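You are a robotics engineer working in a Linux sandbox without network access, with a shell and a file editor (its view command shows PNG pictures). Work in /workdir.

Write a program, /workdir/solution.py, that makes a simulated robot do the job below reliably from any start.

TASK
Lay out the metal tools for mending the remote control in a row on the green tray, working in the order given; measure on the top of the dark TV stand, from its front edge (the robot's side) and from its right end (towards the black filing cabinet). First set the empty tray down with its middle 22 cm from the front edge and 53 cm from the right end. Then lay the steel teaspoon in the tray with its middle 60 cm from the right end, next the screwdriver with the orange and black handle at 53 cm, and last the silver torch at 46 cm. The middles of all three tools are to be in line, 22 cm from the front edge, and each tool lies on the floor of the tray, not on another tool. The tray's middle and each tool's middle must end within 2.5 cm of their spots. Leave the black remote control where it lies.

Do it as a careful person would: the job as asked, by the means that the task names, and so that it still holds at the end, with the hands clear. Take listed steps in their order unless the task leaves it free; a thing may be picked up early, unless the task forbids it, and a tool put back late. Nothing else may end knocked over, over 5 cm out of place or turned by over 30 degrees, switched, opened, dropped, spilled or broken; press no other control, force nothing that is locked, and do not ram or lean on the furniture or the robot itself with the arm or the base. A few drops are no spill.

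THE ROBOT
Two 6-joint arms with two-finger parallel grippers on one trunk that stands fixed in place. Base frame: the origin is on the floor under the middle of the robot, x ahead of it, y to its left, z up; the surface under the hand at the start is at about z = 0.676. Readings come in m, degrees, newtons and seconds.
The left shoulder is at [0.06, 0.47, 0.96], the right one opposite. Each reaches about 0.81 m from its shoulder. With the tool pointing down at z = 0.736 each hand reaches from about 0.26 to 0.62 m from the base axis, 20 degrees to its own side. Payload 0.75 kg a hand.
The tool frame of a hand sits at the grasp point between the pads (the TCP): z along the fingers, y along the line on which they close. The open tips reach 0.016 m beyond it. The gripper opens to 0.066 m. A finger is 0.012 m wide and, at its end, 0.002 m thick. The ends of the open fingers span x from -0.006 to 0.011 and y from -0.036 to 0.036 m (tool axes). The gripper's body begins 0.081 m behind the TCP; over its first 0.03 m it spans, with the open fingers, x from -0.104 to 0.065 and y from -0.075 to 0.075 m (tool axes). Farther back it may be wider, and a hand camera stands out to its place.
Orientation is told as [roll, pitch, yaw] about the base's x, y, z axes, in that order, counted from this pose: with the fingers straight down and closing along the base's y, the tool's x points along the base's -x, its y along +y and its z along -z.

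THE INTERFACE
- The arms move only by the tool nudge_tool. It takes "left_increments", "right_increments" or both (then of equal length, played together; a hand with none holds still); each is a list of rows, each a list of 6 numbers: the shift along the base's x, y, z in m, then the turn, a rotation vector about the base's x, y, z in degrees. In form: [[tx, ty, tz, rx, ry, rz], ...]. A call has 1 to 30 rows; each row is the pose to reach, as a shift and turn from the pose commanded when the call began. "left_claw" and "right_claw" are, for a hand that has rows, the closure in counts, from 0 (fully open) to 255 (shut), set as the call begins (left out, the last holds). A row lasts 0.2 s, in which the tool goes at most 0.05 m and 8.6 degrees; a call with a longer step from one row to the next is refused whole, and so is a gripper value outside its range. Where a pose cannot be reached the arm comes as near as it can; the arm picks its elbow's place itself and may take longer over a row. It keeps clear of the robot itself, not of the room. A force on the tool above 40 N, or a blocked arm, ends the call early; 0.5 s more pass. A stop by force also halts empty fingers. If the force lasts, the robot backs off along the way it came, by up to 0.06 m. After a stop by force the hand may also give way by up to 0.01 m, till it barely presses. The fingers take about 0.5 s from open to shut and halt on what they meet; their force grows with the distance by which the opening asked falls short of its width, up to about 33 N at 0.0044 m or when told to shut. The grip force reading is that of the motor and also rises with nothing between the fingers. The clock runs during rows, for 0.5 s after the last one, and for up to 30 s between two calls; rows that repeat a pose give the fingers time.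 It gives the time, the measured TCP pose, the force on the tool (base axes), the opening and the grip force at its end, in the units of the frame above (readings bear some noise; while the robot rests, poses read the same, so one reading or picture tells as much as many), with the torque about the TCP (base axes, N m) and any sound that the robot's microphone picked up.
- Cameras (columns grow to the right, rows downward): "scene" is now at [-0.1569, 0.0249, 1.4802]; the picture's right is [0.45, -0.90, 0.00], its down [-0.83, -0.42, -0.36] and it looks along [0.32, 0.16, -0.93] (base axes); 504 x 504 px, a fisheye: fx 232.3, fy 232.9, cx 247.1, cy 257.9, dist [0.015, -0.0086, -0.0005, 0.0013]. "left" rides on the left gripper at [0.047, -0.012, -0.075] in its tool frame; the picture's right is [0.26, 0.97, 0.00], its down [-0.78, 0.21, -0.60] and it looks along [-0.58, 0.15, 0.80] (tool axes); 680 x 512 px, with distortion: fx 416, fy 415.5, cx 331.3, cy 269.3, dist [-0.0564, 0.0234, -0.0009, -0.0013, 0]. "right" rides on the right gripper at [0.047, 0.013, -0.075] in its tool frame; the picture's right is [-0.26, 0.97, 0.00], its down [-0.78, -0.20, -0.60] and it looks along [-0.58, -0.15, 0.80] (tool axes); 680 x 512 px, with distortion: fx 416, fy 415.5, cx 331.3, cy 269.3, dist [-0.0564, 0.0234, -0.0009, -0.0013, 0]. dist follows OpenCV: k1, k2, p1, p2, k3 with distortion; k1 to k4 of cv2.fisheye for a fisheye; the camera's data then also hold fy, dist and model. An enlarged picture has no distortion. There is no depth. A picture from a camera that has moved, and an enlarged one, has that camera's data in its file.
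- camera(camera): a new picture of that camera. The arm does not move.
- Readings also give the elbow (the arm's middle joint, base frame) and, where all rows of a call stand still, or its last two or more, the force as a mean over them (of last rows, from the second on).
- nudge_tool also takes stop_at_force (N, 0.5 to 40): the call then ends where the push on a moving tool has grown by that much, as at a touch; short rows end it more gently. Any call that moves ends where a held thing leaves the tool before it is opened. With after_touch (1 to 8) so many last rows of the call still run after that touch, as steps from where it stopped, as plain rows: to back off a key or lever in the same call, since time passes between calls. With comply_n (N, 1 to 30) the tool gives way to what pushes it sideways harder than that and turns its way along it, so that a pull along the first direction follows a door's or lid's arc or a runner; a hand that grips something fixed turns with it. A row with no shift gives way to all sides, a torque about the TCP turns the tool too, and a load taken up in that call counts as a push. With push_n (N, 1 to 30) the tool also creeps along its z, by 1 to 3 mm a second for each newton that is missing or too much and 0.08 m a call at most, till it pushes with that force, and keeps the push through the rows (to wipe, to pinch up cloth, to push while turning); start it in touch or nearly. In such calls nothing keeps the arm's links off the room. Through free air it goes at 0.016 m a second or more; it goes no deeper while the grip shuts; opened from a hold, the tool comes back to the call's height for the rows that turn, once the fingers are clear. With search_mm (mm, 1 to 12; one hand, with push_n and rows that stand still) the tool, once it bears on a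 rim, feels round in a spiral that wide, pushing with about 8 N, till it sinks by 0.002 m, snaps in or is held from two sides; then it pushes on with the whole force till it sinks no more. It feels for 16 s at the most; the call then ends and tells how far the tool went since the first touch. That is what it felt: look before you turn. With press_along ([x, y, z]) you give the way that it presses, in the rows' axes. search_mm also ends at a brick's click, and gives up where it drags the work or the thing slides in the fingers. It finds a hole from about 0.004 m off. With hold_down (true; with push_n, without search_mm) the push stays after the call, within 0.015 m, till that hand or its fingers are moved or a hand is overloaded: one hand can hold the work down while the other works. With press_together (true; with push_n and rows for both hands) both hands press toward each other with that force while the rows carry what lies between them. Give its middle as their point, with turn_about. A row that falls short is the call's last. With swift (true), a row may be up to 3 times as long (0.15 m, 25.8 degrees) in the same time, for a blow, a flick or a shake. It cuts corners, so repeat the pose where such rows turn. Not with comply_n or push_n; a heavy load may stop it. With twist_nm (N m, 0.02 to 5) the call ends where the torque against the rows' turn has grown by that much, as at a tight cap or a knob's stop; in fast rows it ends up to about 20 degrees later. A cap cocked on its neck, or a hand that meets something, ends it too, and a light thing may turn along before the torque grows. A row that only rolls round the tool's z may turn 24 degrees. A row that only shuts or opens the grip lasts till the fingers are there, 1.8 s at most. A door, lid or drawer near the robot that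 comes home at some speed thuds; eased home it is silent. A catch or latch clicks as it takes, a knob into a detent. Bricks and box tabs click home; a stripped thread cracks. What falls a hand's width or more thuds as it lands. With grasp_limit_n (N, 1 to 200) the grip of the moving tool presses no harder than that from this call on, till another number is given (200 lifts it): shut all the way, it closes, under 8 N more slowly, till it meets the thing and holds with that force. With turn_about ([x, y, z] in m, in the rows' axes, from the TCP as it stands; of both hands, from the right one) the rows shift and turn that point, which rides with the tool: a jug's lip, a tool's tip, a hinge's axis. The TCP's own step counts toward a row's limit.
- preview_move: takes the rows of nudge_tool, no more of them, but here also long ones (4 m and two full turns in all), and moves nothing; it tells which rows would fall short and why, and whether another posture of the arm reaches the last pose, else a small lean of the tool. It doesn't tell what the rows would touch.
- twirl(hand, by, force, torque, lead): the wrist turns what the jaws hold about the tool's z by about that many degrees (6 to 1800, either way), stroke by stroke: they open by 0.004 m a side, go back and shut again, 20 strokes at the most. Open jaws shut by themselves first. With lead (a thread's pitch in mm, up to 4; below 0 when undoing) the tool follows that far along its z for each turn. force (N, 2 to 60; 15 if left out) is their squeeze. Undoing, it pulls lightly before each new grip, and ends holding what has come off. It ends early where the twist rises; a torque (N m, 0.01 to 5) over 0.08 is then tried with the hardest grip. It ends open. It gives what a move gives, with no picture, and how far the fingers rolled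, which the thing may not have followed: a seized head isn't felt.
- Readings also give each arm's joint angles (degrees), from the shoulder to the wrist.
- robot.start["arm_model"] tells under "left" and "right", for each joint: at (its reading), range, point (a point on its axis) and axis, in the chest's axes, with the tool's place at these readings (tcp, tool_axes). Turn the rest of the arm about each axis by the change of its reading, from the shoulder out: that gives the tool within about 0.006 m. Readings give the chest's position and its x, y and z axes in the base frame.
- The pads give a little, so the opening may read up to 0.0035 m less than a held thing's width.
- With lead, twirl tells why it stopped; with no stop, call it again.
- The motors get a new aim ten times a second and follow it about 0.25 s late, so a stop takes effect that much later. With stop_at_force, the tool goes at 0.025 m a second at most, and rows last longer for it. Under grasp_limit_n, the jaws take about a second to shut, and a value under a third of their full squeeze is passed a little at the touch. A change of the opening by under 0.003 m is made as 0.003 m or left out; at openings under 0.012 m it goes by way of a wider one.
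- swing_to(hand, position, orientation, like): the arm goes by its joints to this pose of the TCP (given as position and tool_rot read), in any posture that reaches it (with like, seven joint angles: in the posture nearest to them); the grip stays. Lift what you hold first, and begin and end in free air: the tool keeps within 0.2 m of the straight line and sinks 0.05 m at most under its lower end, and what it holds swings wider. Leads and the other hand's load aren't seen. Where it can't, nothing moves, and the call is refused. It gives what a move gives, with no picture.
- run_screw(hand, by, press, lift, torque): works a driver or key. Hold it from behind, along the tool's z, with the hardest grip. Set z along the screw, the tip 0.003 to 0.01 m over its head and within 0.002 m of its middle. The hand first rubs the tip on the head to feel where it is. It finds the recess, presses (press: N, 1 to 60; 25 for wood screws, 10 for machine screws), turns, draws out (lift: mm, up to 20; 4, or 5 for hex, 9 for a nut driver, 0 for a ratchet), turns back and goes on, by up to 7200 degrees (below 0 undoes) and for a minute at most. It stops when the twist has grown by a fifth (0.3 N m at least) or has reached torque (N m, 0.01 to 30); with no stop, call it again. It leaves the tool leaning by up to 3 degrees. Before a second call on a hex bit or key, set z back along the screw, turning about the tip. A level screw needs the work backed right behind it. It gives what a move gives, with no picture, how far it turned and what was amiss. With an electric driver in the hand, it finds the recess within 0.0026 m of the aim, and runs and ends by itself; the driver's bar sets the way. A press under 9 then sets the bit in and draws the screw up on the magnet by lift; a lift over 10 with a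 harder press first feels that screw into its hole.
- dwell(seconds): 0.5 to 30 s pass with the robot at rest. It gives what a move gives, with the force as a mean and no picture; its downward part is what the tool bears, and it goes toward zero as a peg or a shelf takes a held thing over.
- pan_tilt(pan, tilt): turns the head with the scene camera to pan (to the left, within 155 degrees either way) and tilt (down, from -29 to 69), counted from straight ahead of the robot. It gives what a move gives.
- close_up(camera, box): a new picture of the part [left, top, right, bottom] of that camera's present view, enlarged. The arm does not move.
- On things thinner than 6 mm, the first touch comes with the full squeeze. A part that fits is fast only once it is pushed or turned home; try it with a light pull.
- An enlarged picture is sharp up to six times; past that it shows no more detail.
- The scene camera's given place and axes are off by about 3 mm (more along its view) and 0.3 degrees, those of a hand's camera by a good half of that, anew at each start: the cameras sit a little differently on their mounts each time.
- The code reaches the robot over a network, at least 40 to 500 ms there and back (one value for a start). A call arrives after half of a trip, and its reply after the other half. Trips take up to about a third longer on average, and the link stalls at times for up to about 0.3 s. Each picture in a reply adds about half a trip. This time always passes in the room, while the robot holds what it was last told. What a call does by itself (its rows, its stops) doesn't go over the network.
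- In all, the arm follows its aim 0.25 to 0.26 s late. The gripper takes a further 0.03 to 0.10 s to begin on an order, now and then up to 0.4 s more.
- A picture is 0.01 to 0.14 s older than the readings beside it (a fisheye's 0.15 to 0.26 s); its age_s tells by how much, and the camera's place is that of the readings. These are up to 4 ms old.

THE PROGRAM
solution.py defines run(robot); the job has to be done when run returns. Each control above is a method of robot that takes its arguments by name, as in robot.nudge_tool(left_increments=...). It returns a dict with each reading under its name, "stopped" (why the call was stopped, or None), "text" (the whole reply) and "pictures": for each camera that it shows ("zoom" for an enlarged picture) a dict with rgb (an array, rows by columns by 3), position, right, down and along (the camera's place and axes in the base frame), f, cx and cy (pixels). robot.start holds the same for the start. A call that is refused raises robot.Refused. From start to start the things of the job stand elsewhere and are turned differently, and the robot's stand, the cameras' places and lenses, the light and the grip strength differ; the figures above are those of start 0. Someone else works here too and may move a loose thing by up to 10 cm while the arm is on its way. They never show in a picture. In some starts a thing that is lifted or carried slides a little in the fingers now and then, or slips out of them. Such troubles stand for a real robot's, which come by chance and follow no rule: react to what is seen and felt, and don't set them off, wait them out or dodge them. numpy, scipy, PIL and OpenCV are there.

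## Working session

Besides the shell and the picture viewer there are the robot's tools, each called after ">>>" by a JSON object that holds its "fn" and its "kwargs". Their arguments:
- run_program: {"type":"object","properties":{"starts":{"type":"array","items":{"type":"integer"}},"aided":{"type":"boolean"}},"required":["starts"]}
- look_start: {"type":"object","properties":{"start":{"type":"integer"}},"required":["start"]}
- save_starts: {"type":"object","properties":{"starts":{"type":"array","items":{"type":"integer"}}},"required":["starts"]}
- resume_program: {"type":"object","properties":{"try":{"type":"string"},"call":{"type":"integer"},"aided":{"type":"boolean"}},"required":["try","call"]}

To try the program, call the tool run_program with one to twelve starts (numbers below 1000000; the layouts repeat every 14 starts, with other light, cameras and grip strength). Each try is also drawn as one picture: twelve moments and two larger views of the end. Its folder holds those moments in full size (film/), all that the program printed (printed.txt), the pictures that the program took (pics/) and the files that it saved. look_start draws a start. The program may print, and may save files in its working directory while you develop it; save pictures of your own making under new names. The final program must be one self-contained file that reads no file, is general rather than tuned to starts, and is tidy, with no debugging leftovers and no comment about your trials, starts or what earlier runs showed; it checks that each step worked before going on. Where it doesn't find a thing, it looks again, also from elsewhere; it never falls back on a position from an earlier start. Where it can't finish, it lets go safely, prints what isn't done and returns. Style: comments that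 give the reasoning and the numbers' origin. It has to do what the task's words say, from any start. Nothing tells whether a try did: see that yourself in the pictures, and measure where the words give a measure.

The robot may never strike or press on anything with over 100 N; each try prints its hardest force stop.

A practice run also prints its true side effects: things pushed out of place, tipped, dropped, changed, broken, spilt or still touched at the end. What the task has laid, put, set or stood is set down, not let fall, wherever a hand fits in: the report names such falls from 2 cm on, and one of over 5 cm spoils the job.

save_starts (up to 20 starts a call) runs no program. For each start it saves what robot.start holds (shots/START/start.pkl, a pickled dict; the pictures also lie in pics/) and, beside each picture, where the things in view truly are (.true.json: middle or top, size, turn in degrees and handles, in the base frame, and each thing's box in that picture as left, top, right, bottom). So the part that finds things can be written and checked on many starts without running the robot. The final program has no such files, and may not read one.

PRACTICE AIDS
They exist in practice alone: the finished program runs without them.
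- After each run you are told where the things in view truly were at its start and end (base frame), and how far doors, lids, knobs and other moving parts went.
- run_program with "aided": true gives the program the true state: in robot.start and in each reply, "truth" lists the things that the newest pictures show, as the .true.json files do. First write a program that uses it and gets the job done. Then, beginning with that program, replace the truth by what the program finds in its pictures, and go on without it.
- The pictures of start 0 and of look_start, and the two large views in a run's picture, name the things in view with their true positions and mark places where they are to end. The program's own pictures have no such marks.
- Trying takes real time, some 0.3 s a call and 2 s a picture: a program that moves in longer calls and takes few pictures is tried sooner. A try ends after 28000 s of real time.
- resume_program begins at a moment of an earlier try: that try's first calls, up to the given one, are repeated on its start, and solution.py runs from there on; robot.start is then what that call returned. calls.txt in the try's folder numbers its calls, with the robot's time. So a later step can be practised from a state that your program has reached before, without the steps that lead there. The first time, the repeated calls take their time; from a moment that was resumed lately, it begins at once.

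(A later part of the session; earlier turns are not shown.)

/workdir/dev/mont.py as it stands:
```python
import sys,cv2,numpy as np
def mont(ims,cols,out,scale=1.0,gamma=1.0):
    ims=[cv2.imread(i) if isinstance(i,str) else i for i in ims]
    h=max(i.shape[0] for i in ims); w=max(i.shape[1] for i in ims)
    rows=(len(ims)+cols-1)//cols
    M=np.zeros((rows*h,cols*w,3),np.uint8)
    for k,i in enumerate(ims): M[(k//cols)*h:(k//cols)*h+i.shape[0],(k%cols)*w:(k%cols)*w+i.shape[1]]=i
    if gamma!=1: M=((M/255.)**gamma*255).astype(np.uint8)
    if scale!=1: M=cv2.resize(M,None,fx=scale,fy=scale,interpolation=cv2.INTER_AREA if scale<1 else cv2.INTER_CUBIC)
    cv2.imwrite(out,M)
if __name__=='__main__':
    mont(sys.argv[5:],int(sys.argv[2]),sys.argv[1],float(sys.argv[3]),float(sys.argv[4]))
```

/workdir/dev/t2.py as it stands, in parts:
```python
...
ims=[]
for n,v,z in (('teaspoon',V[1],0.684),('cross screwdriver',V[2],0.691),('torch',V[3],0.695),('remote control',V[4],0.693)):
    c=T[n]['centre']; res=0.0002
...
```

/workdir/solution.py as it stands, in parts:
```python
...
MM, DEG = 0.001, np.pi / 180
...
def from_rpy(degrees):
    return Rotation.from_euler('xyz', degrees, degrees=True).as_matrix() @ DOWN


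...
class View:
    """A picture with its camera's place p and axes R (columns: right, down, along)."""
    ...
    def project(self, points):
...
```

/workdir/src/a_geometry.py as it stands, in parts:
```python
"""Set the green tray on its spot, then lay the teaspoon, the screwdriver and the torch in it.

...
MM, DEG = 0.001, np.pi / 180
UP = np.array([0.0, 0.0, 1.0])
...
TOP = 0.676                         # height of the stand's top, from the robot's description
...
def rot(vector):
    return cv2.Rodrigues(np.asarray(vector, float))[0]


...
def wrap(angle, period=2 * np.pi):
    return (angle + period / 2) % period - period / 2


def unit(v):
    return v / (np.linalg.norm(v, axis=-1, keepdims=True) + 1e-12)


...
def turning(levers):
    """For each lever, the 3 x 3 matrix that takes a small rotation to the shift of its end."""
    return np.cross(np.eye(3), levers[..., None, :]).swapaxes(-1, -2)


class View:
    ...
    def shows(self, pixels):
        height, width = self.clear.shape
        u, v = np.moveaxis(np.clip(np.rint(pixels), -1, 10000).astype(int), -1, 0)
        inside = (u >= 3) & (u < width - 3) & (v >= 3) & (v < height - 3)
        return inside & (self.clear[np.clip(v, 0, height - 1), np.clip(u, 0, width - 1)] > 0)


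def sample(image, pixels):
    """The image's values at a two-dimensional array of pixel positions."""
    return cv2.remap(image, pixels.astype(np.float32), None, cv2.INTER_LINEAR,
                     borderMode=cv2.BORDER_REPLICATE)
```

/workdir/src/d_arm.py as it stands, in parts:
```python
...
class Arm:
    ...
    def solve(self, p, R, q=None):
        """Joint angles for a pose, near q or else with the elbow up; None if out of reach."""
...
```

```bash
cd /workdir; python3 - <<'E'
import pickle,numpy as np
np.set_printoptions(linewidth=200,suppress=True,precision=2)
out,pics=pickle.load(open('runs/009_start3/log.pkl','rb'))
for t,p,R,qc,q,rd,fk in out[:52]:
    print(f'{t:5}',np.degrees(qc-q),'q',np.degrees(q[:3]),'read-cmd',np.round((rd[0]-p)*1e3,1),'fk-read',np.round((fk[0]-rd[0])*1e3,1))
E
python3 dev/mont.py tmp/a.png 3 1.0 0.6 runs/009_start3/pics/*zoom.png
```

```text
go    [ 0.38 -0.47 -0.33 -0.07 -0.37  0.41] q [36.5 23.5 89.4] read-cmd [-1.4 -4.2 -5.6] fk-read [ 0.1 -0.2  0.4]
rest  [ 0.38 -0.57 -0.33 -0.07 -0.37  0.41] q [36.5 23.6 89.4] read-cmd [-1.2 -4.  -5.5] fk-read [-0.2 -0.4 -0.5]
rest  [ 0.38 -0.57 -0.23 -0.07 -0.37  0.41] q [36.5 23.6 89.3] read-cmd [-0.9 -3.8 -5.4] fk-read [-0.  -0.3 -0.1]
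rest  [ 0.38 -0.57 -0.23 -0.07 -0.37  0.41] q [36.5 23.6 89.3] read-cmd [-1.  -3.8 -5.2] fk-read [ 0.1 -0.3 -0.3]
rest  [ 0.38 -0.57 -0.13 -0.07 -0.37  0.41] q [36.5 23.6 89.2] read-cmd [-0.8 -3.6 -5.1] fk-read [ 0.3 -0.2  0.1]
down  [ 0.38 -0.48  0.22 -0.07 -0.31  0.41] q [36.5 23.8 89.2] read-cmd [ 1.1 -1.9 -2.4] fk-read [ 0.2 -0.6 -0.2]
down  [ 0.38 -0.28  0.27 -0.07 -0.26  0.41] q [36.5 23.9 89.5] read-cmd [ 1.4 -1.7 -1.1] fk-read [ 0.4 -0.4  0.2]
down  [ 0.38 -0.37  0.3  -0.07 -0.29  0.41] q [36.5 24.3 89.8] read-cmd [ 1.8 -1.4 -0.7] fk-read [-0.  -0.7 -0.8]
down  [ 0.28 -0.26  0.22 -0.07 -0.33  0.31] q [36.6 24.5 90.2] read-cmd [ 1.3 -1.3 -0.5] fk-read [-0.4 -0.5 -0.4]
down  [ 0.18 -0.24  0.33 -0.07 -0.36  0.21] q [36.7 24.8 90.4] read-cmd [ 0.8 -0.6 -0.4] fk-read [ 0.1 -0.2  0.1]
down  [ 0.18 -0.21  0.23 -0.07 -0.29  0.21] q [36.7 25.1 90.8] read-cmd [ 0.8 -0.5 -0.2] fk-read [-0.1 -0.5 -0.3]
down  [ 0.18 -0.07  0.12 -0.07 -0.21  0.21] q [36.7 25.3 91.2] read-cmd [-0.1 -1.  -0.1] fk-read [ 0.6 -0.1  0.1]
down  [ 0.18 -0.23  0.2  -0.07 -0.34  0.21] q [36.7 25.8 91.4] read-cmd [ 0.4 -0.8 -0.5] fk-read [-0.  -0.4 -0.3]
down  [ 0.08 -0.18  0.18 -0.16 -0.26  0.21] q [36.8 26.1 91.7] read-cmd [ 0.1 -0.5 -0.4] fk-read [-0.3  0.3 -0.2]
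down  [ 0.08 -0.23  0.24 -0.16 -0.37  0.21] q [36.8 26.5 91.9] read-cmd [ 0.3 -0.3 -0.5] fk-read [-0.6 -0.  -0.2]
down  [ 0.08 -0.14  0.05 -0.16 -0.18  0.11] q [36.8 26.8 92.3] read-cmd [-0.6 -0.1 -0.6] fk-read [ 0.2 -0.3 -0.3]
down  [ 0.08 -0.07 -0.01 -0.16 -0.19  0.11] q [36.8 27.1 92.6] read-cmd [-0.6 -0.3 -0.4] fk-read [-0.  -0.3 -0.2]
rest  [ 0.08 -0.07 -0.01 -0.16 -0.19  0.11] q [36.8 27.1 92.6] read-cmd [-0.8 -0.4 -0.7] fk-read [ 0.2 -0.2  0.1]
rest  [ 0.08 -0.07 -0.11 -0.16 -0.19  0.11] q [36.8 27.1 92.7] read-cmd [-1.1 -0.5 -1.1] fk-read [ 0.  -0.5  0.1]
up    [ 0.08 -0.54 -0.35 -0.16  0.22  0.11] q [36.8 27.2 92.7] read-cmd [-2.  -1.2 -5.4] fk-read [ 0.2 -0.3 -0.4]
up    [ 0.08 -0.93 -0.56 -0.16  0.23  0.11] q [36.8 27.2 92.7] read-cmd [-3.6 -2.3 -9.3] fk-read [ 0.1 -0.4 -0.5]
up    [ 0.08 -1.28 -0.82 -0.16  0.24  0.11] q [36.8 27.2 92.7] read-cmd [ -5.3  -3.6 -13.3] fk-read [ 0.1 -0.4 -0.4]
up    [ 0.08 -1.63 -0.8  -0.17  0.26  0.11] q [36.8 27.2 92.4] read-cmd [ -5.4  -3.9 -15.9] fk-read [ 0.  -0.2 -0.4]
up    [ 0.08 -1.97 -0.48 -0.17  0.19  0.11] q [36.8 27.2 91.8] read-cmd [ -4.7  -3.1 -17.3] fk-read [ 0.3 -0.3 -0.3]
up    [ 0.08 -2.21 -0.57 -0.17  0.21  0.11] q [36.8 27.1 91.6] read-cmd [ -5.3  -3.4 -19.9] fk-read [ 0.3 -0.4  0.1]
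up    [ 0.08 -2.54 -0.47 -0.17  0.04  0.11] q [36.8 27.1 91.2] read-cmd [ -5.3  -3.7 -22. ] fk-read [-0.  -0.4  0.1]
up    [ 0.08 -2.86 -0.48 -0.17  0.07  0.11] q [36.8 27.1 90.9] read-cmd [ -5.5  -3.9 -24.3] fk-read [-0.  -0.4 -0.2]
up    [ 0.08 -2.67 -0.6  -0.17  0.11  0.11] q [36.8 26.6 90.7] read-cmd [ -5.7  -4.1 -23.9] fk-read [ 0.1 -0.2  0.3]
up    [ 0.08 -2.58 -0.83 -0.17  0.24  0.11] q [36.8 26.2 90.6] read-cmd [ -6.   -4.4 -24. ] fk-read [ 0.  -0.2  0.1]
up    [ 0.08 -2.68 -0.78 -0.17  0.19  0.11] q [36.8 26.  90.2] read-cmd [ -6.1  -4.3 -23.9] fk-read [ 0.3 -0.2 -0.6]
up    [ 0.08 -2.57 -0.93 -0.17  0.23  0.11] q [36.8 25.6 90. ] read-cmd [ -6.1  -4.4 -24.3] fk-read [ 0.  -0.3 -0.1]
up    [ 0.08 -2.55 -0.69 -0.17  0.18  0.11] q [36.8 25.3 89.4] read-cmd [ -5.   -3.7 -23.7] fk-read [ 0.  -0.1  0.5]
up    [ 0.08 -2.53 -0.97 -0.17  0.23  0.12] q [36.8 25.  89.3] read-cmd [ -5.6  -4.3 -23.9] fk-read [-0.3 -0.2 -0.4]
rest  [ 0.08 -2.53 -0.87 -0.17  0.23  0.12] q [36.8 25.  89.2] read-cmd [ -5.3  -4.1 -23.4] fk-read [-0.1 -0.  -0.4]
rest  [ 0.08 -2.43 -0.87 -0.17  0.23  0.12] q [36.8 24.9 89.2] read-cmd [ -5.   -3.7 -22.9] fk-read [-0.3 -0.4 -0.1]
DOWN  [ 0.08 -1.35 -0.12 -0.17  0.    0.11] q [36.8 24.9 89.8] read-cmd [ -2.3  -1.4 -11.1] fk-read [ 0.4 -0.1 -0. ]
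rest  [ 0.08 -1.35 -0.22 -0.17  0.    0.11] q [36.8 24.9 89.9] read-cmd [ -2.4  -1.5 -11.2] fk-read [ 0.1 -0.3 -0.4]
DOWN  [ 0.08 -0.17 -0.12 -0.17  0.03  0.11] q [36.8 24.9 91. ] read-cmd [-0.8 -0.3 -1.6] fk-read [ 0.1 -0.3 -0.3]
rest  [ 0.08 -0.17 -0.22 -0.17  0.03  0.11] q [36.8 24.9 91.1] read-cmd [-1.  -0.4 -2. ] fk-read [-0.1 -0.6 -0.3]
DOWN  [-0.02 -0.2   0.14 -0.16 -0.21  0.11] q [36.9 26.2 91.8] read-cmd [-0.7 -0.1 -0.5] fk-read [ 0.   0.4 -0.3]
rest  [-0.02 -0.2   0.04 -0.16 -0.21  0.11] q [36.9 26.2 91.9] read-cmd [-1.  -0.2 -0.9] fk-read [-0.2  0.2 -0.4]
DOWN  [-0.02 -0.09  0.02 -0.16 -0.19  0.11] q [36.9 27.5 92.8] read-cmd [-1.1 -0.1 -0.6] fk-read [ 0.1  0.2 -0. ]
rest  [-0.02 -0.09 -0.08 -0.16 -0.19  0.11] q [36.9 27.5 92.9] read-cmd [-1.3 -0.2 -0.9] fk-read [-0.2 -0.1 -0.2]
DOWN  [-0.02 -0.21 -0.02 -0.16 -0.13  0.11] q [36.9 29.1 93.6] read-cmd [-1.   0.  -1.5] fk-read [-0.3 -0.1 -0.3]
rest  [-0.02 -0.21 -0.02 -0.16 -0.13  0.11] q [36.9 29.1 93.6] read-cmd [-1.3 -0.1 -1.9] fk-read [ 0.  -0.   0.1]
DOWN  [-0.02 -0.25  0.09 -0.16 -0.21  0.11] q [36.9 30.7 94.1] read-cmd [-0.8  0.5 -1.2] fk-read [-0.2 -0.4 -0.3]
rest  [-0.02 -0.25  0.09 -0.16 -0.21  0.11] q [36.9 30.7 94.1] read-cmd [-1.   0.4 -1.5] fk-read [ 0.  -0.3 -0. ]
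DOWN  [-0.02  0.    0.07 -0.16 -0.24  0.11] q [36.9 32.1 94.6] read-cmd [-0.8  0.5  0.2] fk-read [ 0.1 -0.2  0.1]
rest  [-0.02 -0.1   0.07 -0.16 -0.24  0.11] q [36.9 32.2 94.6] read-cmd [-1.1  0.3 -0.1] fk-read [ 0.2 -0.2 -0.4]
DOWN  [-0.12  0.04  0.   -0.16 -0.3   0.  ] q [37.  33.8 95. ] read-cmd [-1.6  0.4  0.5] fk-read [ 0.   0.1 -0.2]
rest  [-0.12  0.04 -0.1  -0.16 -0.3   0.  ] q [37.  33.8 95.1] read-cmd [-1.9  0.3  0.2] fk-read [-0.2 -0.2 -0.3]
rand  [-0.33 -2.34 -0.19 -0.16 -0.03 -0.2 ] q [33.8 32.9 95.1] read-cmd [ -7.7  -1.8 -18.5] fk-read [-0.4  0.  -0.4]
```

View /workdir/tmp/a.png

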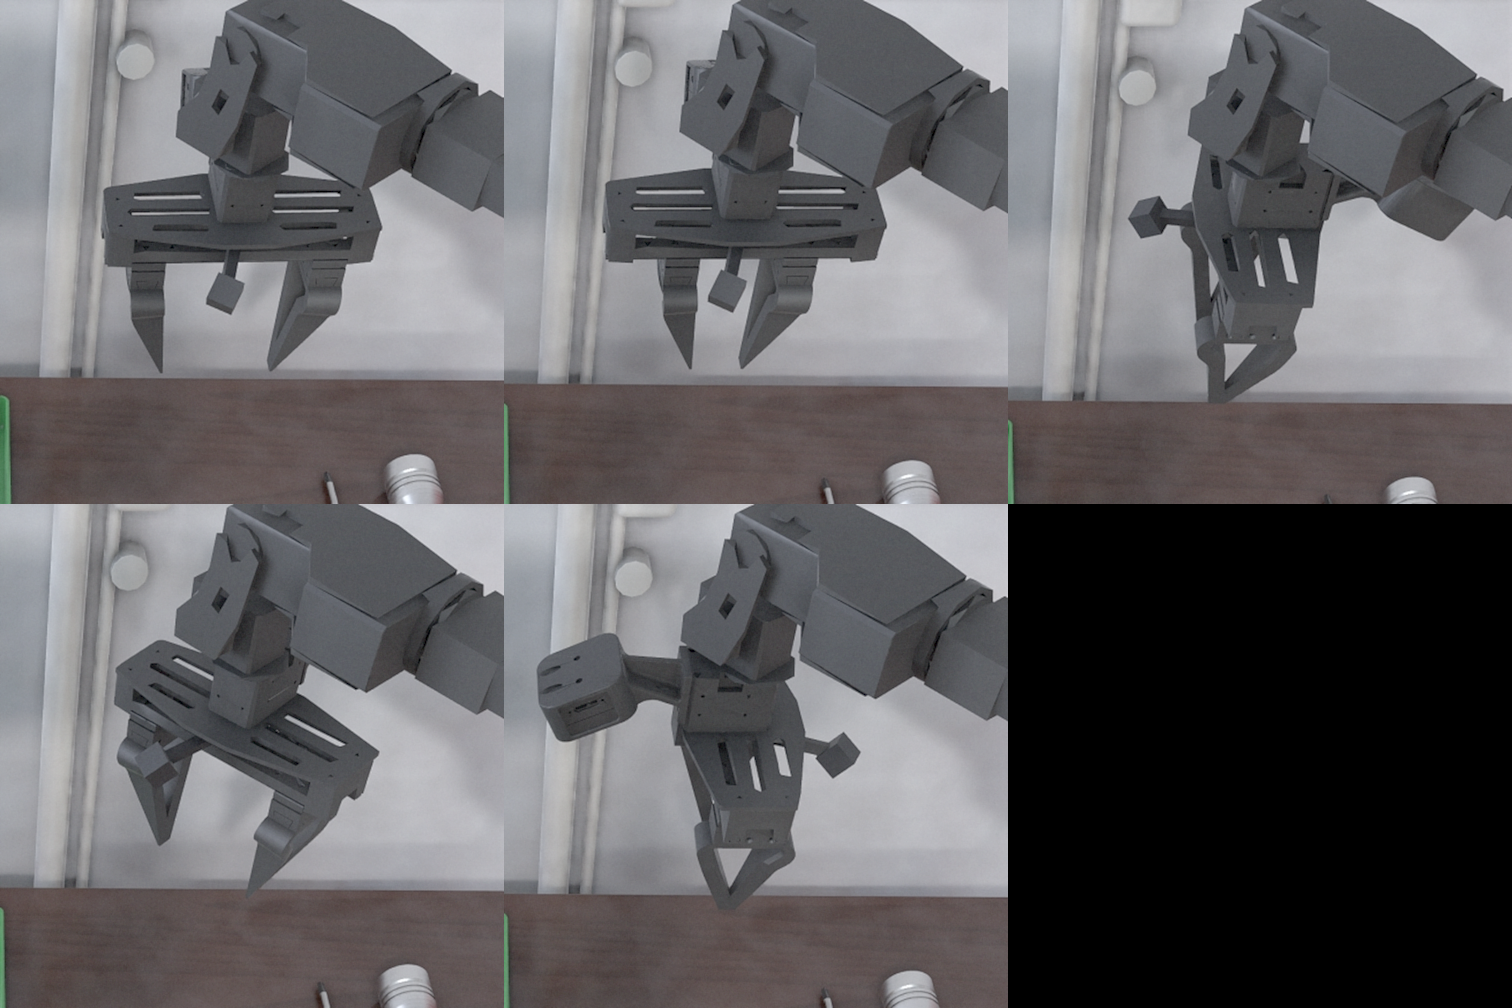

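```bash
cd /workdir; cat > dev/f1.py <<'E'
import sys,pickle; sys.path[:0]=['/workdir','/workdir/dev']
from solution import *
from mont import mont
out,pics=pickle.load(open('runs/009_start3/log.pkl','rb'))
SEC=np.array([[16,-3,11,2],[-45,-28,26,21],[-81,-28,26,24]])*MM  # z, x0, x1, thickness
def fing(op,s): return np.array([[[x,s*(op/2+t),z] for x,t in ((x0,0),(x1,0),(x1,th),(x0,th))] for z,x0,x1,th in SEC])
def draw(im,v,p,R,op,sh=(0,0)):
    for s in (1,-1):
        F=fing(op,s)@R.T+p; U=v.project(F)+sh
        for r in U[:2]: cv2.polylines(im,[np.int32(r*8)],True,(0,255,255),1,cv2.LINE_AA,3)
        for k in range(4):
            L=v.project(np.linspace(F[0,k],F[1,k],10))+sh; cv2.polylines(im,[np.int32(L*8)],False,(0,255,0),1,cv2.LINE_AA,3)
ims=[]
for (pic,(p,R),op) in pics:
    v=View(pic); im=((v.rgb[...,::-1]/255.)**.6*255).astype(np.uint8).copy(); draw(im,v,p,R,op); ims.append(cv2.resize(im[150:450,50:400],None,fx=1.6,fy=1.6))
mont(ims,3,'tmp/a.png')
st,log=pickle.load(open('runs/007_start4/log.pkl','rb')); ims=[]
for l in [l for l in log if l[0]=='pic'][:8]:
    h=l[1]; v=View(l[3]['pictures'][h]); r=l[4]; im=((v.rgb[...,::-1]/255.)**.6*255).astype(np.uint8).copy()
    draw(im,v,np.array(r[h+'_position']),from_rpy(r[h+'_tool_rot']),r[h+'_opening']); ims.append(im)
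mont([ims[i] for i in (0,2,3,4,6,7)],3,'tmp/b.png',.85)
E
python3 dev/f1.py
```

```text
(no output)
```

View /workdir/tmp/a.png

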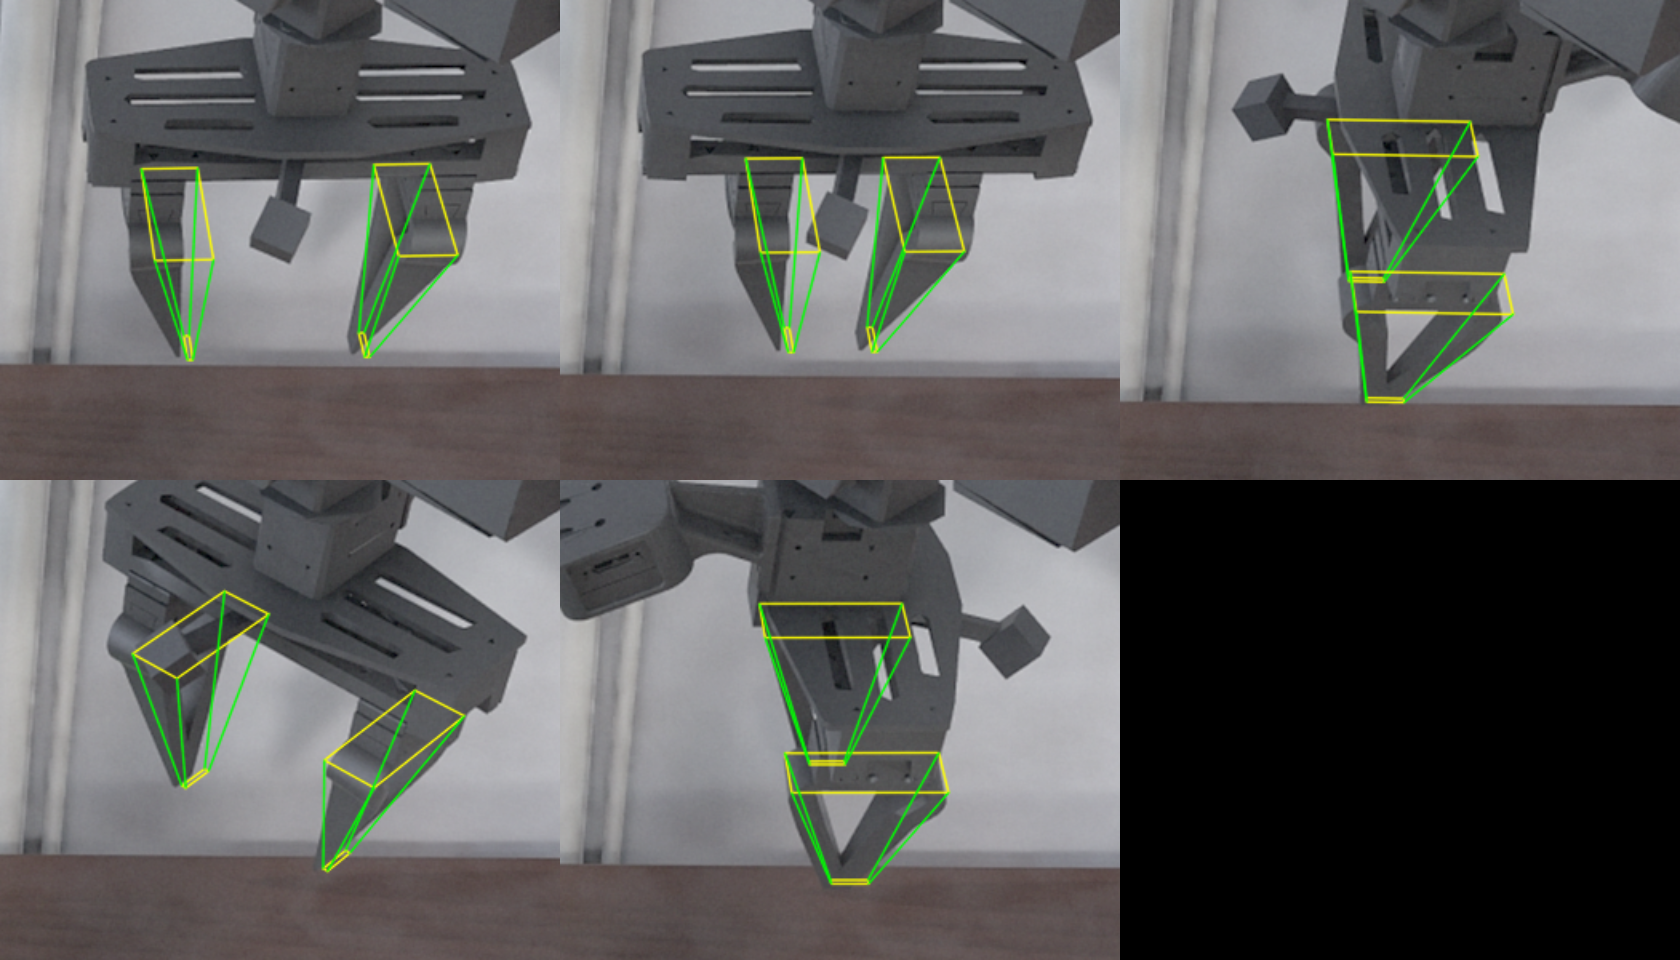

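View /workdir/tmp/b.png

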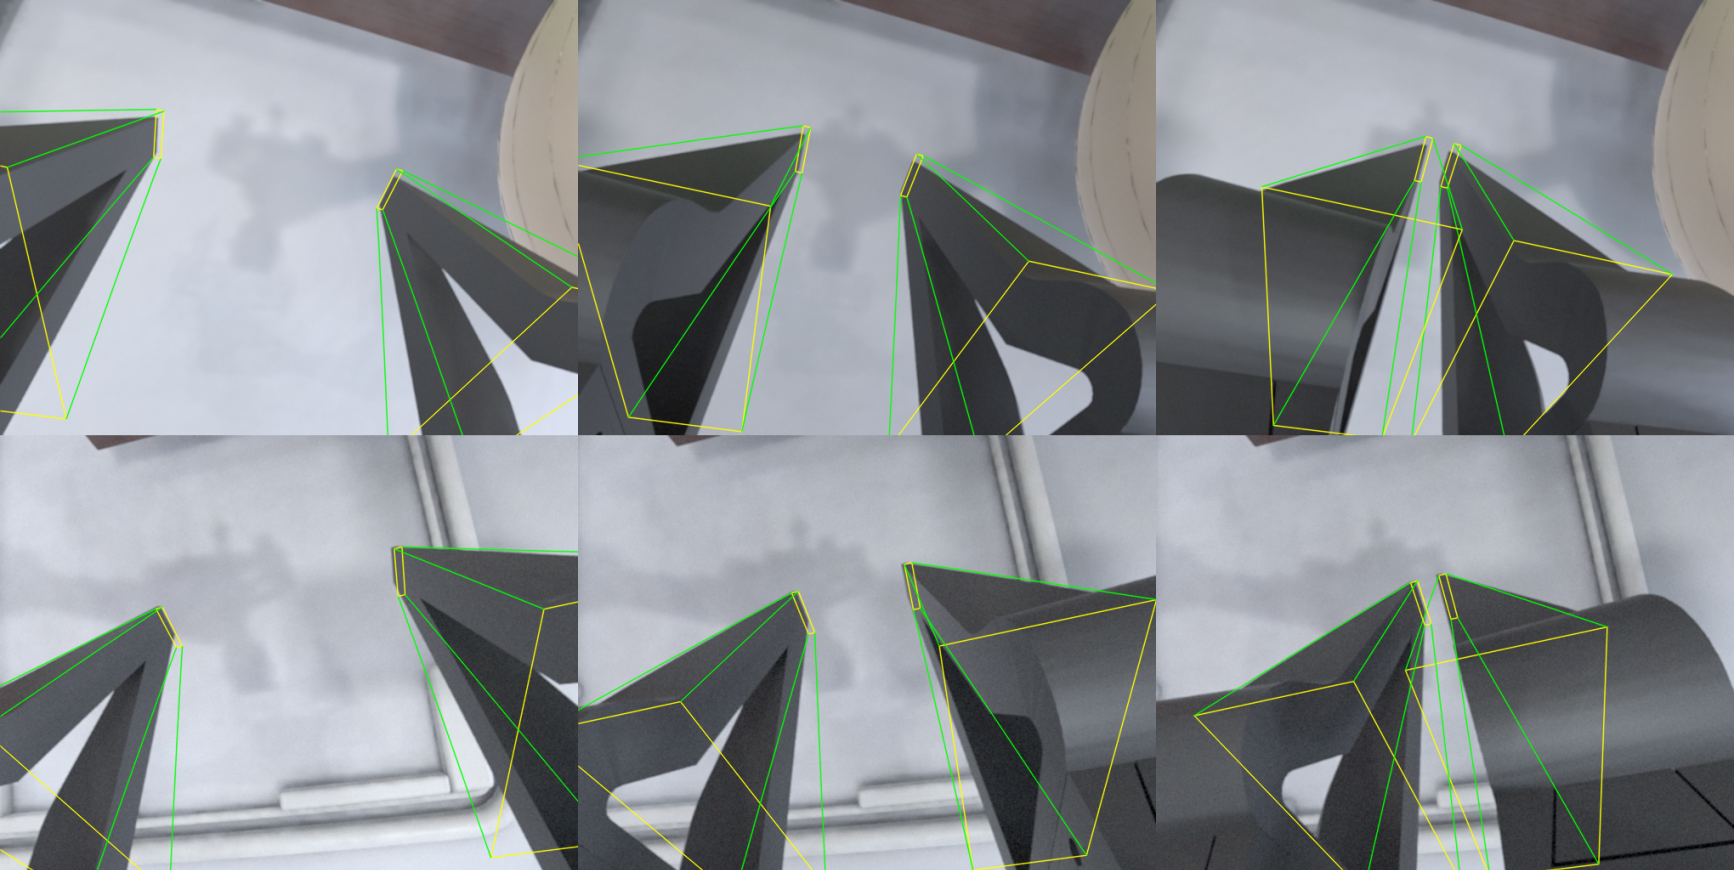

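```bash
cd /workdir; cat > src/b_things.py <<'E'

# ---------------------------------------------------------------- the things

# What changes inward across an outline, as weights on (brightness, greenness).
METAL, ORANGE, DARK, GREEN, WOOD = (1.0, -0.7), (0.9, -0.7), (0.0, -1.0), (0.0, 1.0), (-1.0, 0.0)


class Shape:
    """A thing's surface as a stack of rings, about its middle, x along it, z up from its foot."""

    def __init__(self, name, rings, tones, grasp=0.0, width=0.0):
        self.name, self.rings, self.tones = name, rings, np.array(tones)
        self.grasp, self.width = grasp * MM, width * MM   # where it is taken, how thick it is there
        parts = [np.linspace(a, b, int(np.abs(b - a).max() / (3 * MM)) + 2) for a, b in zip(rings, rings[1:])]
        self.surface = np.concatenate(parts).reshape(-1, 3)
        self.surface_tones = np.repeat(self.tones[:-1], [part[..., 0].size for part in parts], axis=0)


def tube(name, stations, grasp, width):
    """Stations are (place along it, height of its axis, half width, half height, tone), in mm."""
    a = np.linspace(0, 2 * np.pi, 24, endpoint=False)
    rings = [np.c_[np.full(24, s), w * np.cos(a), z + h * np.sin(a)] for s, z, w, h, _ in stations]
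    return Shape(name, np.array(rings) * MM, [station[4] for station in stations], grasp, width)


def rod(name, profile, height, slope, grasp, width):
    return tube(name, [(s, height + slope * s, r, r, tone) for s, r, tone in profile], grasp, width)


def box(name, half_length, half_width, height, tone):
    corners = np.array([[1, 1], [-1, 1], [-1, -1], [1, -1]]) * [half_length, half_width]
    edge = np.concatenate([np.linspace(a, b, int(np.abs(b - a).max() / 4), endpoint=False)
                           for a, b in zip(corners, np.roll(corners, -1, 0))])
    rings = [np.c_[edge, np.full(len(edge), z)] for z in (0, height)]
    return Shape(name, np.array(rings) * MM, [tone, tone], width=3)


# Sizes as measured in enlarged pictures. Each tool is taken near its balance point; the spoon by
# its neck, which arches 10 mm over the ground.
SPOON = tube('teaspoon', [(s, z, w, 1, METAL) for s, z, w in [
    (-70, 2, 2.3), (-67, 2, 4.6), (-50, 3, 4.5), (-25, 7.2, 3.7), (0, 11.3, 2.4), (20, 13.5, 2.2),
    (25, 13, 3.9), (30, 12, 10), (37, 11.2, 13.5), (45, 11.2, 14.7), (55, 11.4, 13), (64, 12, 8),
    (69, 12, 2)]], grasp=-5, width=5)
SCREWDRIVER = rod('screwdriver', [
    (-102, 7, ORANGE), (-99.5, 13, ORANGE), (-94.5, 16.5, ORANGE), (-78, 16.6, DARK), (-54, 16.7, DARK),
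    (-36, 15, DARK), (-21, 12.4, ORANGE), (-12, 13.5, ORANGE), (-5, 13.2, ORANGE), (-1, 9.8, ORANGE),
    (0.5, 2.5, METAL), (89, 2.5, DARK), (102, 1, DARK)], height=13, slope=-0.05, grasp=-54, width=33)
TORCH = rod('torch', [(s, r, METAL) for s, r in [
    (-80.5, 13.8), (-80, 14.6), (21, 14.6), (30, 16.7), (43, 21.6), (79, 21.6), (80.5, 20.4)]],
    height=19.1, slope=0.048, grasp=-18, width=29)
TRAY = box('tray', 125, 165, 40, GREEN)
REMOTE = box('remote control', 87, 23, 17, DARK)
TRAY_HALF, TRAY_FLOOR = np.array([125, 165]) * MM, 4 * MM
STAND_DEPTH = 0.45    # the robot's deck hides the front edge from the head camera
STAND_LENGTH = 1.05   # the part right of the exercise ball

# The task's spots: (from the front edge, from the right end), in the task's order.
SPOTS = {TRAY: (0.22, 0.53), SPOON: (0.22, 0.60), SCREWDRIVER: (0.22, 0.53), TORCH: (0.22, 0.46)}
TOOLS = (SPOON, SCREWDRIVER, TORCH)


class Thing:
    """A shape at a pose: the origin of its frame p and its axes R."""

    def __init__(self, shape, xy, yaw, z=TOP):
        self.shape, self.p, self.R = shape, np.array([xy[0], xy[1], z]), rot(yaw * UP)

    @property
    def yaw(self):
        return np.arctan2(self.R[1, 0], self.R[0, 0])

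    def placed(self, points):
        return points @ self.R.T + self.p

    def local(self, points):
        return (points - self.p) @ self.R

    @property
    def surface(self):
        return self.placed(self.shape.surface)

    def moved(self, motion):
        """A copy, shifted by motion[:3] and turned by motion[3:] about its origin."""
        other = copy.copy(self)
        other.p, other.R = self.p + motion[:3], rot(motion[3:]) @ self.R
        return other

    def outline(self, eye):
        """Points of the silhouette seen from eye, anticlockwise, with their tangents and tones."""
        def shadow(points):
            return (points[..., :2] - eye[:2]) / np.maximum(eye[2] - points[..., 2:], 0.02)

        rings = shadow(self.placed(self.shape.rings))
        low = rings.min((0, 1))
        scale = 900 / (rings.max((0, 1)) - low).max()
        rings = (rings - low) * scale + 5
        mask = np.zeros(rings.max((0, 1)).astype(int)[::-1] + 6, np.uint8)
        for pair in zip(rings, rings[1:]):
            cv2.fillConvexPoly(mask, cv2.convexHull(np.rint(np.vstack(pair) * 16).astype(np.int32)), 1, shift=4)
        edge = max(cv2.findContours(mask, cv2.RETR_EXTERNAL, cv2.CHAIN_APPROX_NONE)[0], key=len)[::-1, 0]
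        picks = np.linspace(0, len(edge), 160 if self.shape is TRAY else 90, endpoint=False).astype(int)
        tangents = unit(edge[(picks + 6) % len(edge)] - edge[picks - 6])
        flat, surface = (edge[picks] - 5) / scale + low, self.surface
        nearest = cKDTree(shadow(surface)).query(flat)[1]
        z = surface[nearest, 2:]
        return (np.c_[eye[:2] + flat * (eye[2] - z), z], np.c_[tangents, 0 * z],
                self.shape.surface_tones[nearest])


class Stand(Thing):
    """The stand's top: its origin is the far right corner, x points to the wall, y to the left."""

    def __init__(self, xy, yaw):
        super().__init__(None, xy, yaw)

    def spot(self, from_front, from_right):
        return self.placed(np.array([from_front - STAND_DEPTH, from_right, 0]))

    def margin(self, points):
        """How far points lie inside the edges."""
        x, y, _ = np.moveaxis(self.local(points), -1, 0)
        return np.min([-x, x + STAND_DEPTH, y, STAND_LENGTH - y], axis=0)

    def outline(self, eye):
        """The edges that stand out dark against the wall or the floor."""
        edges = [([0, 0, 0], [0, STAND_LENGTH, 0], 100), ([-0.15, 0, 0], [0, 0, 0], 25)]
        if self.margin(eye) > 0.01:
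            edges.append(([-STAND_DEPTH, STAND_LENGTH, 0], [-STAND_DEPTH, 0, 0], 70))
        points = np.concatenate([np.linspace(a, b, n + 2)[1:-1] for a, b, n in edges])
        tangents = np.concatenate([np.tile(unit(np.subtract(b, a)), (n, 1)) for a, b, n in edges])
        return self.placed(points), tangents @ self.R.T, np.tile(WOOD, (len(points), 1))

E
cat > src/c_seeing.py <<'E'

# ---------------------------------------------------------------- seeing

def tones_of(view):
    """Log brightness of the red channel, which is low on both wood and tray, and greenness."""
    r, g, b = cv2.split(cv2.GaussianBlur(view.rgb.astype(np.float32), (0, 0), 0.8))
    return cv2.merge([np.log(r + 25), np.clip(2.5 * (g - (r + b) / 2) / (g + 20), 0, 1.2)])


def rigid(points, centre):
    """How points shift with a small shift and turn about a centre: one 3 x 6 matrix each."""
    return np.concatenate([np.tile(np.eye(3), (len(points), 1, 1)), turning(points - centre)], axis=2)


def match(view, outline, motion, doubt, tries=600):
    """Lay outlines on a picture's edges. Their points shift by motion @ x, and x has the prior
    covariance doubt. Gives x, its covariance and each point's agreement (0 to 1, NaN if unseen)."""
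    points, tangents, weights = outline
    tones, prior = tones_of(view), np.linalg.inv(doubt)

    def normals(at):
        along = unit(view.project(at + 1e-4 * tangents) - view.project(at))
        return np.stack([-along[:, 1], along[:, 0]], axis=1)

    def refine(x):
        for span in (14, 9, 6, 4, 4):
            at = points + motion @ x
            pixels, outward = view.project(at), normals(at)
            seen = view.shows(pixels + 3 * outward) & view.shows(pixels - 3 * outward)
            gradient = np.stack([((view.project(at + 1e-5 * axis) - pixels) * outward).sum(1) / 1e-5
                                 for axis in np.eye(3)], axis=1)
            blur = 0.8 + 0.6 * MM * np.linalg.norm(gradient, axis=1)   # pixels plus the shapes' error
            offsets = np.arange(-span - 1, span + 1.1, 0.5) * np.maximum(blur / 1.5, 1)[:, None]
            line = pixels[:, None] + offsets[..., None] * outward[:, None]
            beside = 1.5 * (outward[:, None, ::-1] * [1, -1])
            profile = (sum(sample(tones, line + k * beside) for k in (-1, 0, 1)) * weights[:, None]).sum(-1) / 3
            drop = (profile[:, :-4] - profile[:, 4:]) * view.shows(line[:, 2:-2])
            best = np.argmax(drop * np.exp(-np.linspace(-1, 1, drop.shape[1]) ** 2), axis=1)
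            rows = np.arange(len(best))
            strength = np.maximum(drop[rows, best], 0) ** 2
            strength = seen * strength / (strength + 0.12 ** 2)
            jacobian = np.einsum('ni,nik->nk', gradient, motion)
            wanted = offsets[rows, best + 2] + jacobian @ x
            for _ in range(3):
                miss = (wanted - jacobian @ x) / blur
                trust = strength / (1 + (miss / max(1.5, span / 3)) ** 2) ** 2 / (2 * blur) ** 2
                information = prior + jacobian.T @ (jacobian * trust[:, None])
                x = np.linalg.solve(information, jacobian.T @ (trust * wanted))
        agreement = strength / (1 + ((wanted - jacobian @ x) / blur / 1.5) ** 2)
        return x, np.linalg.inv(information), np.where(seen, agreement, np.nan)

    # Random draws from the prior, ranked on a blurred picture, give the starts for the fine fit.
    draws = np.random.default_rng(0).standard_normal((tries, len(doubt))) @ np.linalg.cholesky(doubt).T
    soft, outward = cv2.GaussianBlur(tones, (0, 0), 3), normals(points)[::2]
    pixels = view.project(points[::2] + np.einsum('nik,tk->tni', motion[::2], draws))
    drop = ((sample(soft, pixels - 6 * outward) - sample(soft, pixels + 6 * outward)) * weights[::2]).sum(-1)
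    scores = (np.clip(drop, -0.2, 0.5) * view.shows(pixels - 6 * outward) * view.shows(pixels + 6 * outward)).sum(1)
    fits = [refine(x) for x in [np.zeros(len(doubt)), *draws[np.argsort(-scores)[:tries // 200]]]]
    return max(fits, key=lambda fit: np.nansum(fit[2]) - 1.5 * fit[0] @ prior @ fit[0])


def share(agreement, least=12):
    """The mean agreement of the points in view; NaN if too few are."""
    seen = agreement[~np.isnan(agreement)]
    return seen.mean() if len(seen) >= least else np.nan


def refit(view, thing, shift, turn):
    """Slide a thing over its ground until its outline fits; gives it and the agreement."""
    for scale in (1, 0.3):
        outline = thing.outline(view.p)
        spread = scale * np.array([shift, shift, turn])
        x, _, agreement = match(view, outline, rigid(outline[0], thing.p)[..., [0, 1, 5]], np.diag(spread ** 2),
                                tries=600 if scale == 1 else 1)
        thing = thing.moved(np.array([x[0], x[1], 0, 0, 0, x[2]]))
    return thing, np.nan_to_num(share(agreement))


CELL = 2.5 * MM
GRID = np.stack(np.meshgrid(np.arange(0.12, 0.90, CELL), np.arange(-0.75, 0.65, CELL), indexing='ij'), axis=-1)


def from_above(view, image, z):
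    """An image redrawn on GRID at height z; zero where the view does not show it."""
    pixels = view.project(np.dstack([GRID, np.full(GRID.shape[:2], z)]))
    return cv2.GaussianBlur(sample(image.astype(np.float32), pixels) * view.shows(pixels), (0, 0), 0.7)


def search(layers, yaws, count):
    """Slide and turn a template over maps from above. Layers are (map, probes), a probe being
    (x, y, weight). Gives the best distinct (score, xy, yaw)."""
    found = []
    for yaw in yaws:
        score = 0
        for layer, probes in layers:
            cells = np.rint(probes[:, :2] @ rot(yaw * UP)[:2, :2].T / CELL).astype(int)
            low = np.minimum(cells.min(0), 0)
            kernel = np.zeros(np.maximum(cells.max(0), 0) - low + 1, np.float32)
            np.add.at(kernel, tuple((cells - low).T), probes[:, 2])
            score = score + cv2.filter2D(layer, -1, kernel, anchor=(int(-low[1]), int(-low[0])),
                                         borderType=cv2.BORDER_CONSTANT)
        cell = np.unravel_index(np.argmax(score), score.shape)
        found.append((float(score[cell]), GRID[cell], yaw))
    distinct = []
    for one in sorted(found, key=lambda one: -one[0]):
        if all(np.linalg.norm(one[1] - xy) > 0.05 or abs(wrap(one[2] - yaw)) > 40 * DEG for _, xy, yaw in distinct):
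            distinct.append(one)
    return distinct[:count]


def probes(points, weight):
    points = np.reshape(points, (-1, 2))
    return np.c_[points, np.full(len(points), weight / max(len(points), 1))]


def patch(xs, ys):
    return [(x, y) for x in xs for y in ys]


def find_stand(view):
    """The far right corner: dark inside, the bright wall behind and beside it."""
    band, back, side = np.arange(5, 35, 5) * MM, np.arange(0.01, 0.85, 0.01), -np.arange(0.01, 0.12, 0.005)
    template = np.vstack([probes(patch(band, back), 0.5), probes(patch(-band, back), -0.5),
                          probes(patch(side, -band), 0.5), probes(patch(side, band), -0.5)])
    bright = tones_of(view)[..., 0]
    layer = from_above(view, bright - np.median(bright[view.clear > 0]), TOP)
    (score, xy, yaw), = search([(layer, template)], np.arange(-20, 21, 1.5) * DEG, 1)
    stand, agreement = refit(view, Stand(xy, yaw), 5 * MM, 0.7 * DEG)
    return stand if score > 0.4 and agreement > 0.45 else None


def cover(view, points, grow=0):
    """The pixels inside the convex hull of some points."""
    mask = np.zeros(view.clear.shape, np.uint8)
    ahead = points[(points - view.p) @ view.R[:, 2] > 5 * MM]
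    if len(ahead):
        cv2.fillConvexPoly(mask, cv2.convexHull(np.rint(view.project(ahead)).astype(np.int32)), 1)
    return cv2.dilate(mask, np.ones((2 * grow + 1, 2 * grow + 1), np.uint8)) > 0


def top_of(view, stand):
    """The pixels that show the stand's top, or what lies on it."""
    rim = [(x, y) for x in np.linspace(0.003, STAND_DEPTH - 0.003, 30) for y in np.linspace(0.003, STAND_LENGTH, 60)]
    return cover(view, np.array([stand.spot(*at) for at in rim])) & (view.clear > 0)


def find_tray(view, stand):
    green = from_above(view, tones_of(view)[..., 1] * top_of(view, stand), TOP + 0.02) > 0.45
    count, labels, stats, _ = cv2.connectedComponentsWithStats(green.astype(np.uint8))
    if count < 2 or stats[1:, cv2.CC_STAT_AREA].max() * CELL ** 2 < np.prod(TRAY_HALF):
        return None
    cells = GRID[labels == 1 + np.argmax(stats[1:, cv2.CC_STAT_AREA])]
    xy, _, angle = cv2.minAreaRect(cells.astype(np.float32))
    tray, agreement = max((refit(view, Thing(TRAY, xy, (angle + extra) * DEG), 12 * MM, 3 * DEG) for extra in (0, 90)),
                          key=lambda fit: fit[1])
    return tray if agreement > 0.5 else None


def tool_templates(shape):
    """Probes for the metal map and the orange map: each colour where the tool has it, and
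    neither beside the tool, beyond its ends or on its dark parts."""
    places, widths = shape.rings[:, 0, 0], shape.rings[:, 0, 1]
    s = np.arange(places[0] + 3 * MM, places[-1] - 2 * MM, 3 * MM)
    w, tone = np.interp(s, places, widths), shape.tones[np.searchsorted(places, s) - 1]

    def inside(kind):
        return [(a, k * b) for a, b, t in zip(s, w, tone) if tuple(t) == kind for k in (-0.6, 0, 0.6)]

    around = [(a, k * (1.25 * b + 5 * MM)) for a, b in zip(s, w) for k in (-1, 1)]
    ends = patch([places[0] - 12 * MM, places[-1] + 12 * MM], [-3 * MM, 0, 3 * MM])
    part = 0.4 if inside(ORANGE) else 1.0
    return (np.vstack([probes(inside(METAL), part), probes(around, -part), probes(ends, -0.3 * part)]),
            np.vstack([probes(inside(ORANGE), 1 - part), probes(around + inside(DARK) + inside(METAL), -1)]))


def ground(point, tray):
    """The height of what a thing at this point lies on."""
    return TOP + TRAY_FLOOR * bool(tray and np.all(np.abs(tray.local(point)[:2]) < TRAY_HALF))


def find_things(view, stand, known):
    """Add to the known things those others that the view shows."""
    things = dict(known)
    tray = things.get(TRAY) or find_tray(view, stand)
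    if tray:
        things[TRAY] = tray
    free, tones = top_of(view, stand), tones_of(view)
    if not free.any():
        return things

    def above_surroundings(image):
        image = np.where(free, image - np.median(image[free]), 0)
        coded = np.clip(128 + 100 * image, 0, 255).astype(np.uint8)
        return image - (cv2.medianBlur(coded, 101) - 128.0) / 100

    r, g, b = cv2.split(cv2.GaussianBlur(view.rgb.astype(np.float32), (0, 0), 0.8) + 15)
    not_green = np.clip(1 - 1.5 * tones[..., 1], 0, 1)
    lit = np.clip(above_surroundings(tones[..., 0]) / 0.55, 0, 1) * not_green
    orange = lit * np.clip((np.log(r / b) - 0.45) / 0.3, 0, 1)
    for shape in (SCREWDRIVER, TORCH, SPOON):   # the most distinct first; what is found is blanked
        if shape not in things:
            z = TOP + shape.surface[:, 2].mean() + 3 * MM
            maps = [from_above(view, image * free, z) for image in (lit - orange, orange)]
            fits = []
            for score, xy, yaw in search(list(zip(maps, tool_templates(shape))), np.arange(0, 360, 5) * DEG, 3):
                start = Thing(shape, xy, yaw, ground(np.r_[xy, TOP], tray))
                thing, agreement = refit(view, start, 4 * MM, 2.5 * DEG)
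                fits.append((score + agreement, score, thing))
            total, score, thing = max(fits, key=lambda fit: fit[0])
            if score > 0.35 and total > 0.8:
                things[shape] = thing
        if shape in things:
            free = free & ~cover(view, things[shape].surface, 2)
    if REMOTE not in things:
        # The remote is as dark as the wood, but grey instead of brown, and has one red key.
        grey = np.clip(-above_surroundings(np.log(r / b)) / 0.12, 0, 1) * not_green
        red = lit * np.clip((np.log(r / g) - 0.4) / 0.3, 0, 1)
        along = np.arange(-80, 81, 5) * MM
        body = np.vstack([probes(patch(along, np.arange(-18, 19, 6) * MM), 0.7),
                          probes(patch(along, [-0.033, 0.033]) + patch([-0.1, 0.1], along[13:20]), -0.7)])
        key = probes(patch([0.069, 0.072, 0.075], [0.008, 0.011, 0.014]), 0.4)
        layers = [(from_above(view, image * free, TOP + 0.017), template) for image, template in ((grey, body), (red, key))]
        (score, xy, yaw), = search(layers, np.arange(0, 360, 5) * DEG, 1)
        if score > 0.35:
            things[REMOTE] = Thing(REMOTE, xy, yaw)
    return things


def stitched(views):
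    """Enlargements of one picture share its place and axes, so they join into one wide view."""
    wide = copy.copy(views[0])
    wide.f = np.mean([view.f for view in views], axis=0)
    corners = np.array([(corner - view.centre) / view.f * wide.f
                        for view in views for corner in (np.zeros(2), np.array(view.clear.shape[::-1]))])
    wide.centre = -corners.min(0)
    size = tuple(int(n) for n in corners.max(0) + wide.centre)
    wide.rgb, wide.clear = np.zeros((*size[::-1], 3), np.uint8), np.zeros(size[::-1], np.uint8)
    for view in views:
        scale = wide.f / view.f
        warp = np.c_[np.diag(scale), wide.centre - scale * view.centre]
        inside = cv2.warpAffine(view.clear, warp, size, flags=cv2.INTER_NEAREST) > 0
        wide.rgb[inside] = cv2.warpAffine(view.rgb, warp, size, borderMode=cv2.BORDER_REPLICATE)[inside]
        wide.clear[inside] = 1
    return wide

E
cat > dev/show.py <<'E'
import numpy as np,cv2
def draw(v,things,gamma=.7,im=None,col=(0,255,255)):
    if im is None:
        im=((v.rgb[...,::-1]/255.)**gamma*255).astype(np.uint8).copy()
        im[v.clear==0]=im[v.clear==0]//2+np.uint8([60,0,0])
    for t in things:
        if t is None: continue
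        P=t.outline(v.p)[0]; U=v.project(P)
        for u in U[v.shows(U)]: cv2.circle(im,(int(u[0]*8),int(u[1]*8)),8,col,-1,cv2.LINE_AA,3)
    return im
NAMES={'tray':'tent peg tray','teaspoon':'teaspoon','screwdriver':'cross screwdriver','torch':'torch','remote control':'remote control'}
E
cat > dev/s1.py <<'E'
import sys,pickle,time,json; sys.path[:0]=['/workdir','/workdir/dev']
from solution import *
from mont import mont
from show import *
sets=[]
for s in (1,6,7,12):
    st,log=pickle.load(open(f'runs/005_start{s}/log.pkl','rb')); sets.append((s,[l[3]['pictures']['zoom'] for l in log if l[0]=='pic' and l[1]=='scene']))
sets.append((3,[p[0] for p in pickle.load(open('runs/008_start3/log.pkl','rb'))]))
ims=[]
for s,pics in sets:
    t0=time.time(); print([ (round(p['f']),round(p['cx']),round(p['cy'])) for p in pics])
    v=stitched([View(p) for p in pics]); stand=find_stand(v); t1=time.time(); things=find_things(v,stand,{})
    T={t['name']:t for t in json.load(open(f'shots/{s}/pics/000_scene.true.json'))['things']}
    g=np.array(T['tv stand top']['top'])+[-.005,.021,0]
    print(s,'goal err',np.round((stand.spot(.22,.53)-g)[:2]/MM,1),round(stand.yaw/DEG,2),'t',round(t1-t0,1),round(time.time()-t1,1))
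    for sh,t in things.items(): print('   ',sh.name,np.round((t.p-T[NAMES[sh.name]]['centre'])[:2]/MM,1),round(t.yaw/DEG,1))
    ims.append(draw(v,[stand,*things.values()]))
mont(ims,2,'tmp/a.png',.8)
E
cat src/a_geometry.py src/b_things.py src/c_seeing.py src/d_arm.py > solution.py; python3 dev/s1.py
```

```text
[(817, 419, 264), (797, 25, 264)]
1 goal err [9.3 1.8] 0.01 t 0.4 5.9
    tray [7.  0.1] -179.9
    screwdriver [ 4.6 -0.1] -0.3
    torch [ 7.2 -0.4] -0.0
    teaspoon [ 4.9 -0.4] -89.8
    remote control [2.5 7.5] -5.0
[(817, 419, 264), (797, 25, 264)]
6 goal err [ 7.5 11.5] 0.05 t 0.4 6.0
    tray [5.2 9. ] -179.9
    screwdriver [4.2 9. ] -0.1
    torch [14.8  8.1] 0.1
    teaspoon [4.4 8.2] -89.7
    remote control [ 2.5 12.5] 0.0
[(817, 419, 264), (797, 25, 264)]
7 goal err [ 2.7 -5.9] -0.03 t 0.4 5.8
    tray [ 0.9 -5.7] -0.0
    screwdriver [-1.8 -6.2] -0.7
    torch [ 1.7 -6.8] -0.1
    teaspoon [-1.8 -5.2] -90.1
    remote control [-5.  -3.5] 0.0
[(817, 419, 264), (797, 25, 264)]
12 goal err [-2.  -1.3] -0.01 t 0.4 5.8
    tray [-1.9 -6.6] 179.9
    screwdriver [-4.6 -4.4] -0.5
    torch [-1.7 -4.7] -0.1
    teaspoon [-3.2 -3.7] -89.9
    remote control [-7.5 -2.5] 0.0
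[(708, 541, 292), (812, 230, 293), (679, -67, 292)]
3 goal err [3.3 8.2] -0.56 t 0.4 5.9
    tray [2.9 2.6] 179.5
    screwdriver [-3.2  3.8] -0.5
    torch [-1.   3.3] -0.1
    teaspoon [-2.1  4.5] -90.2
    remote control [-7. 10.] -5.0
```

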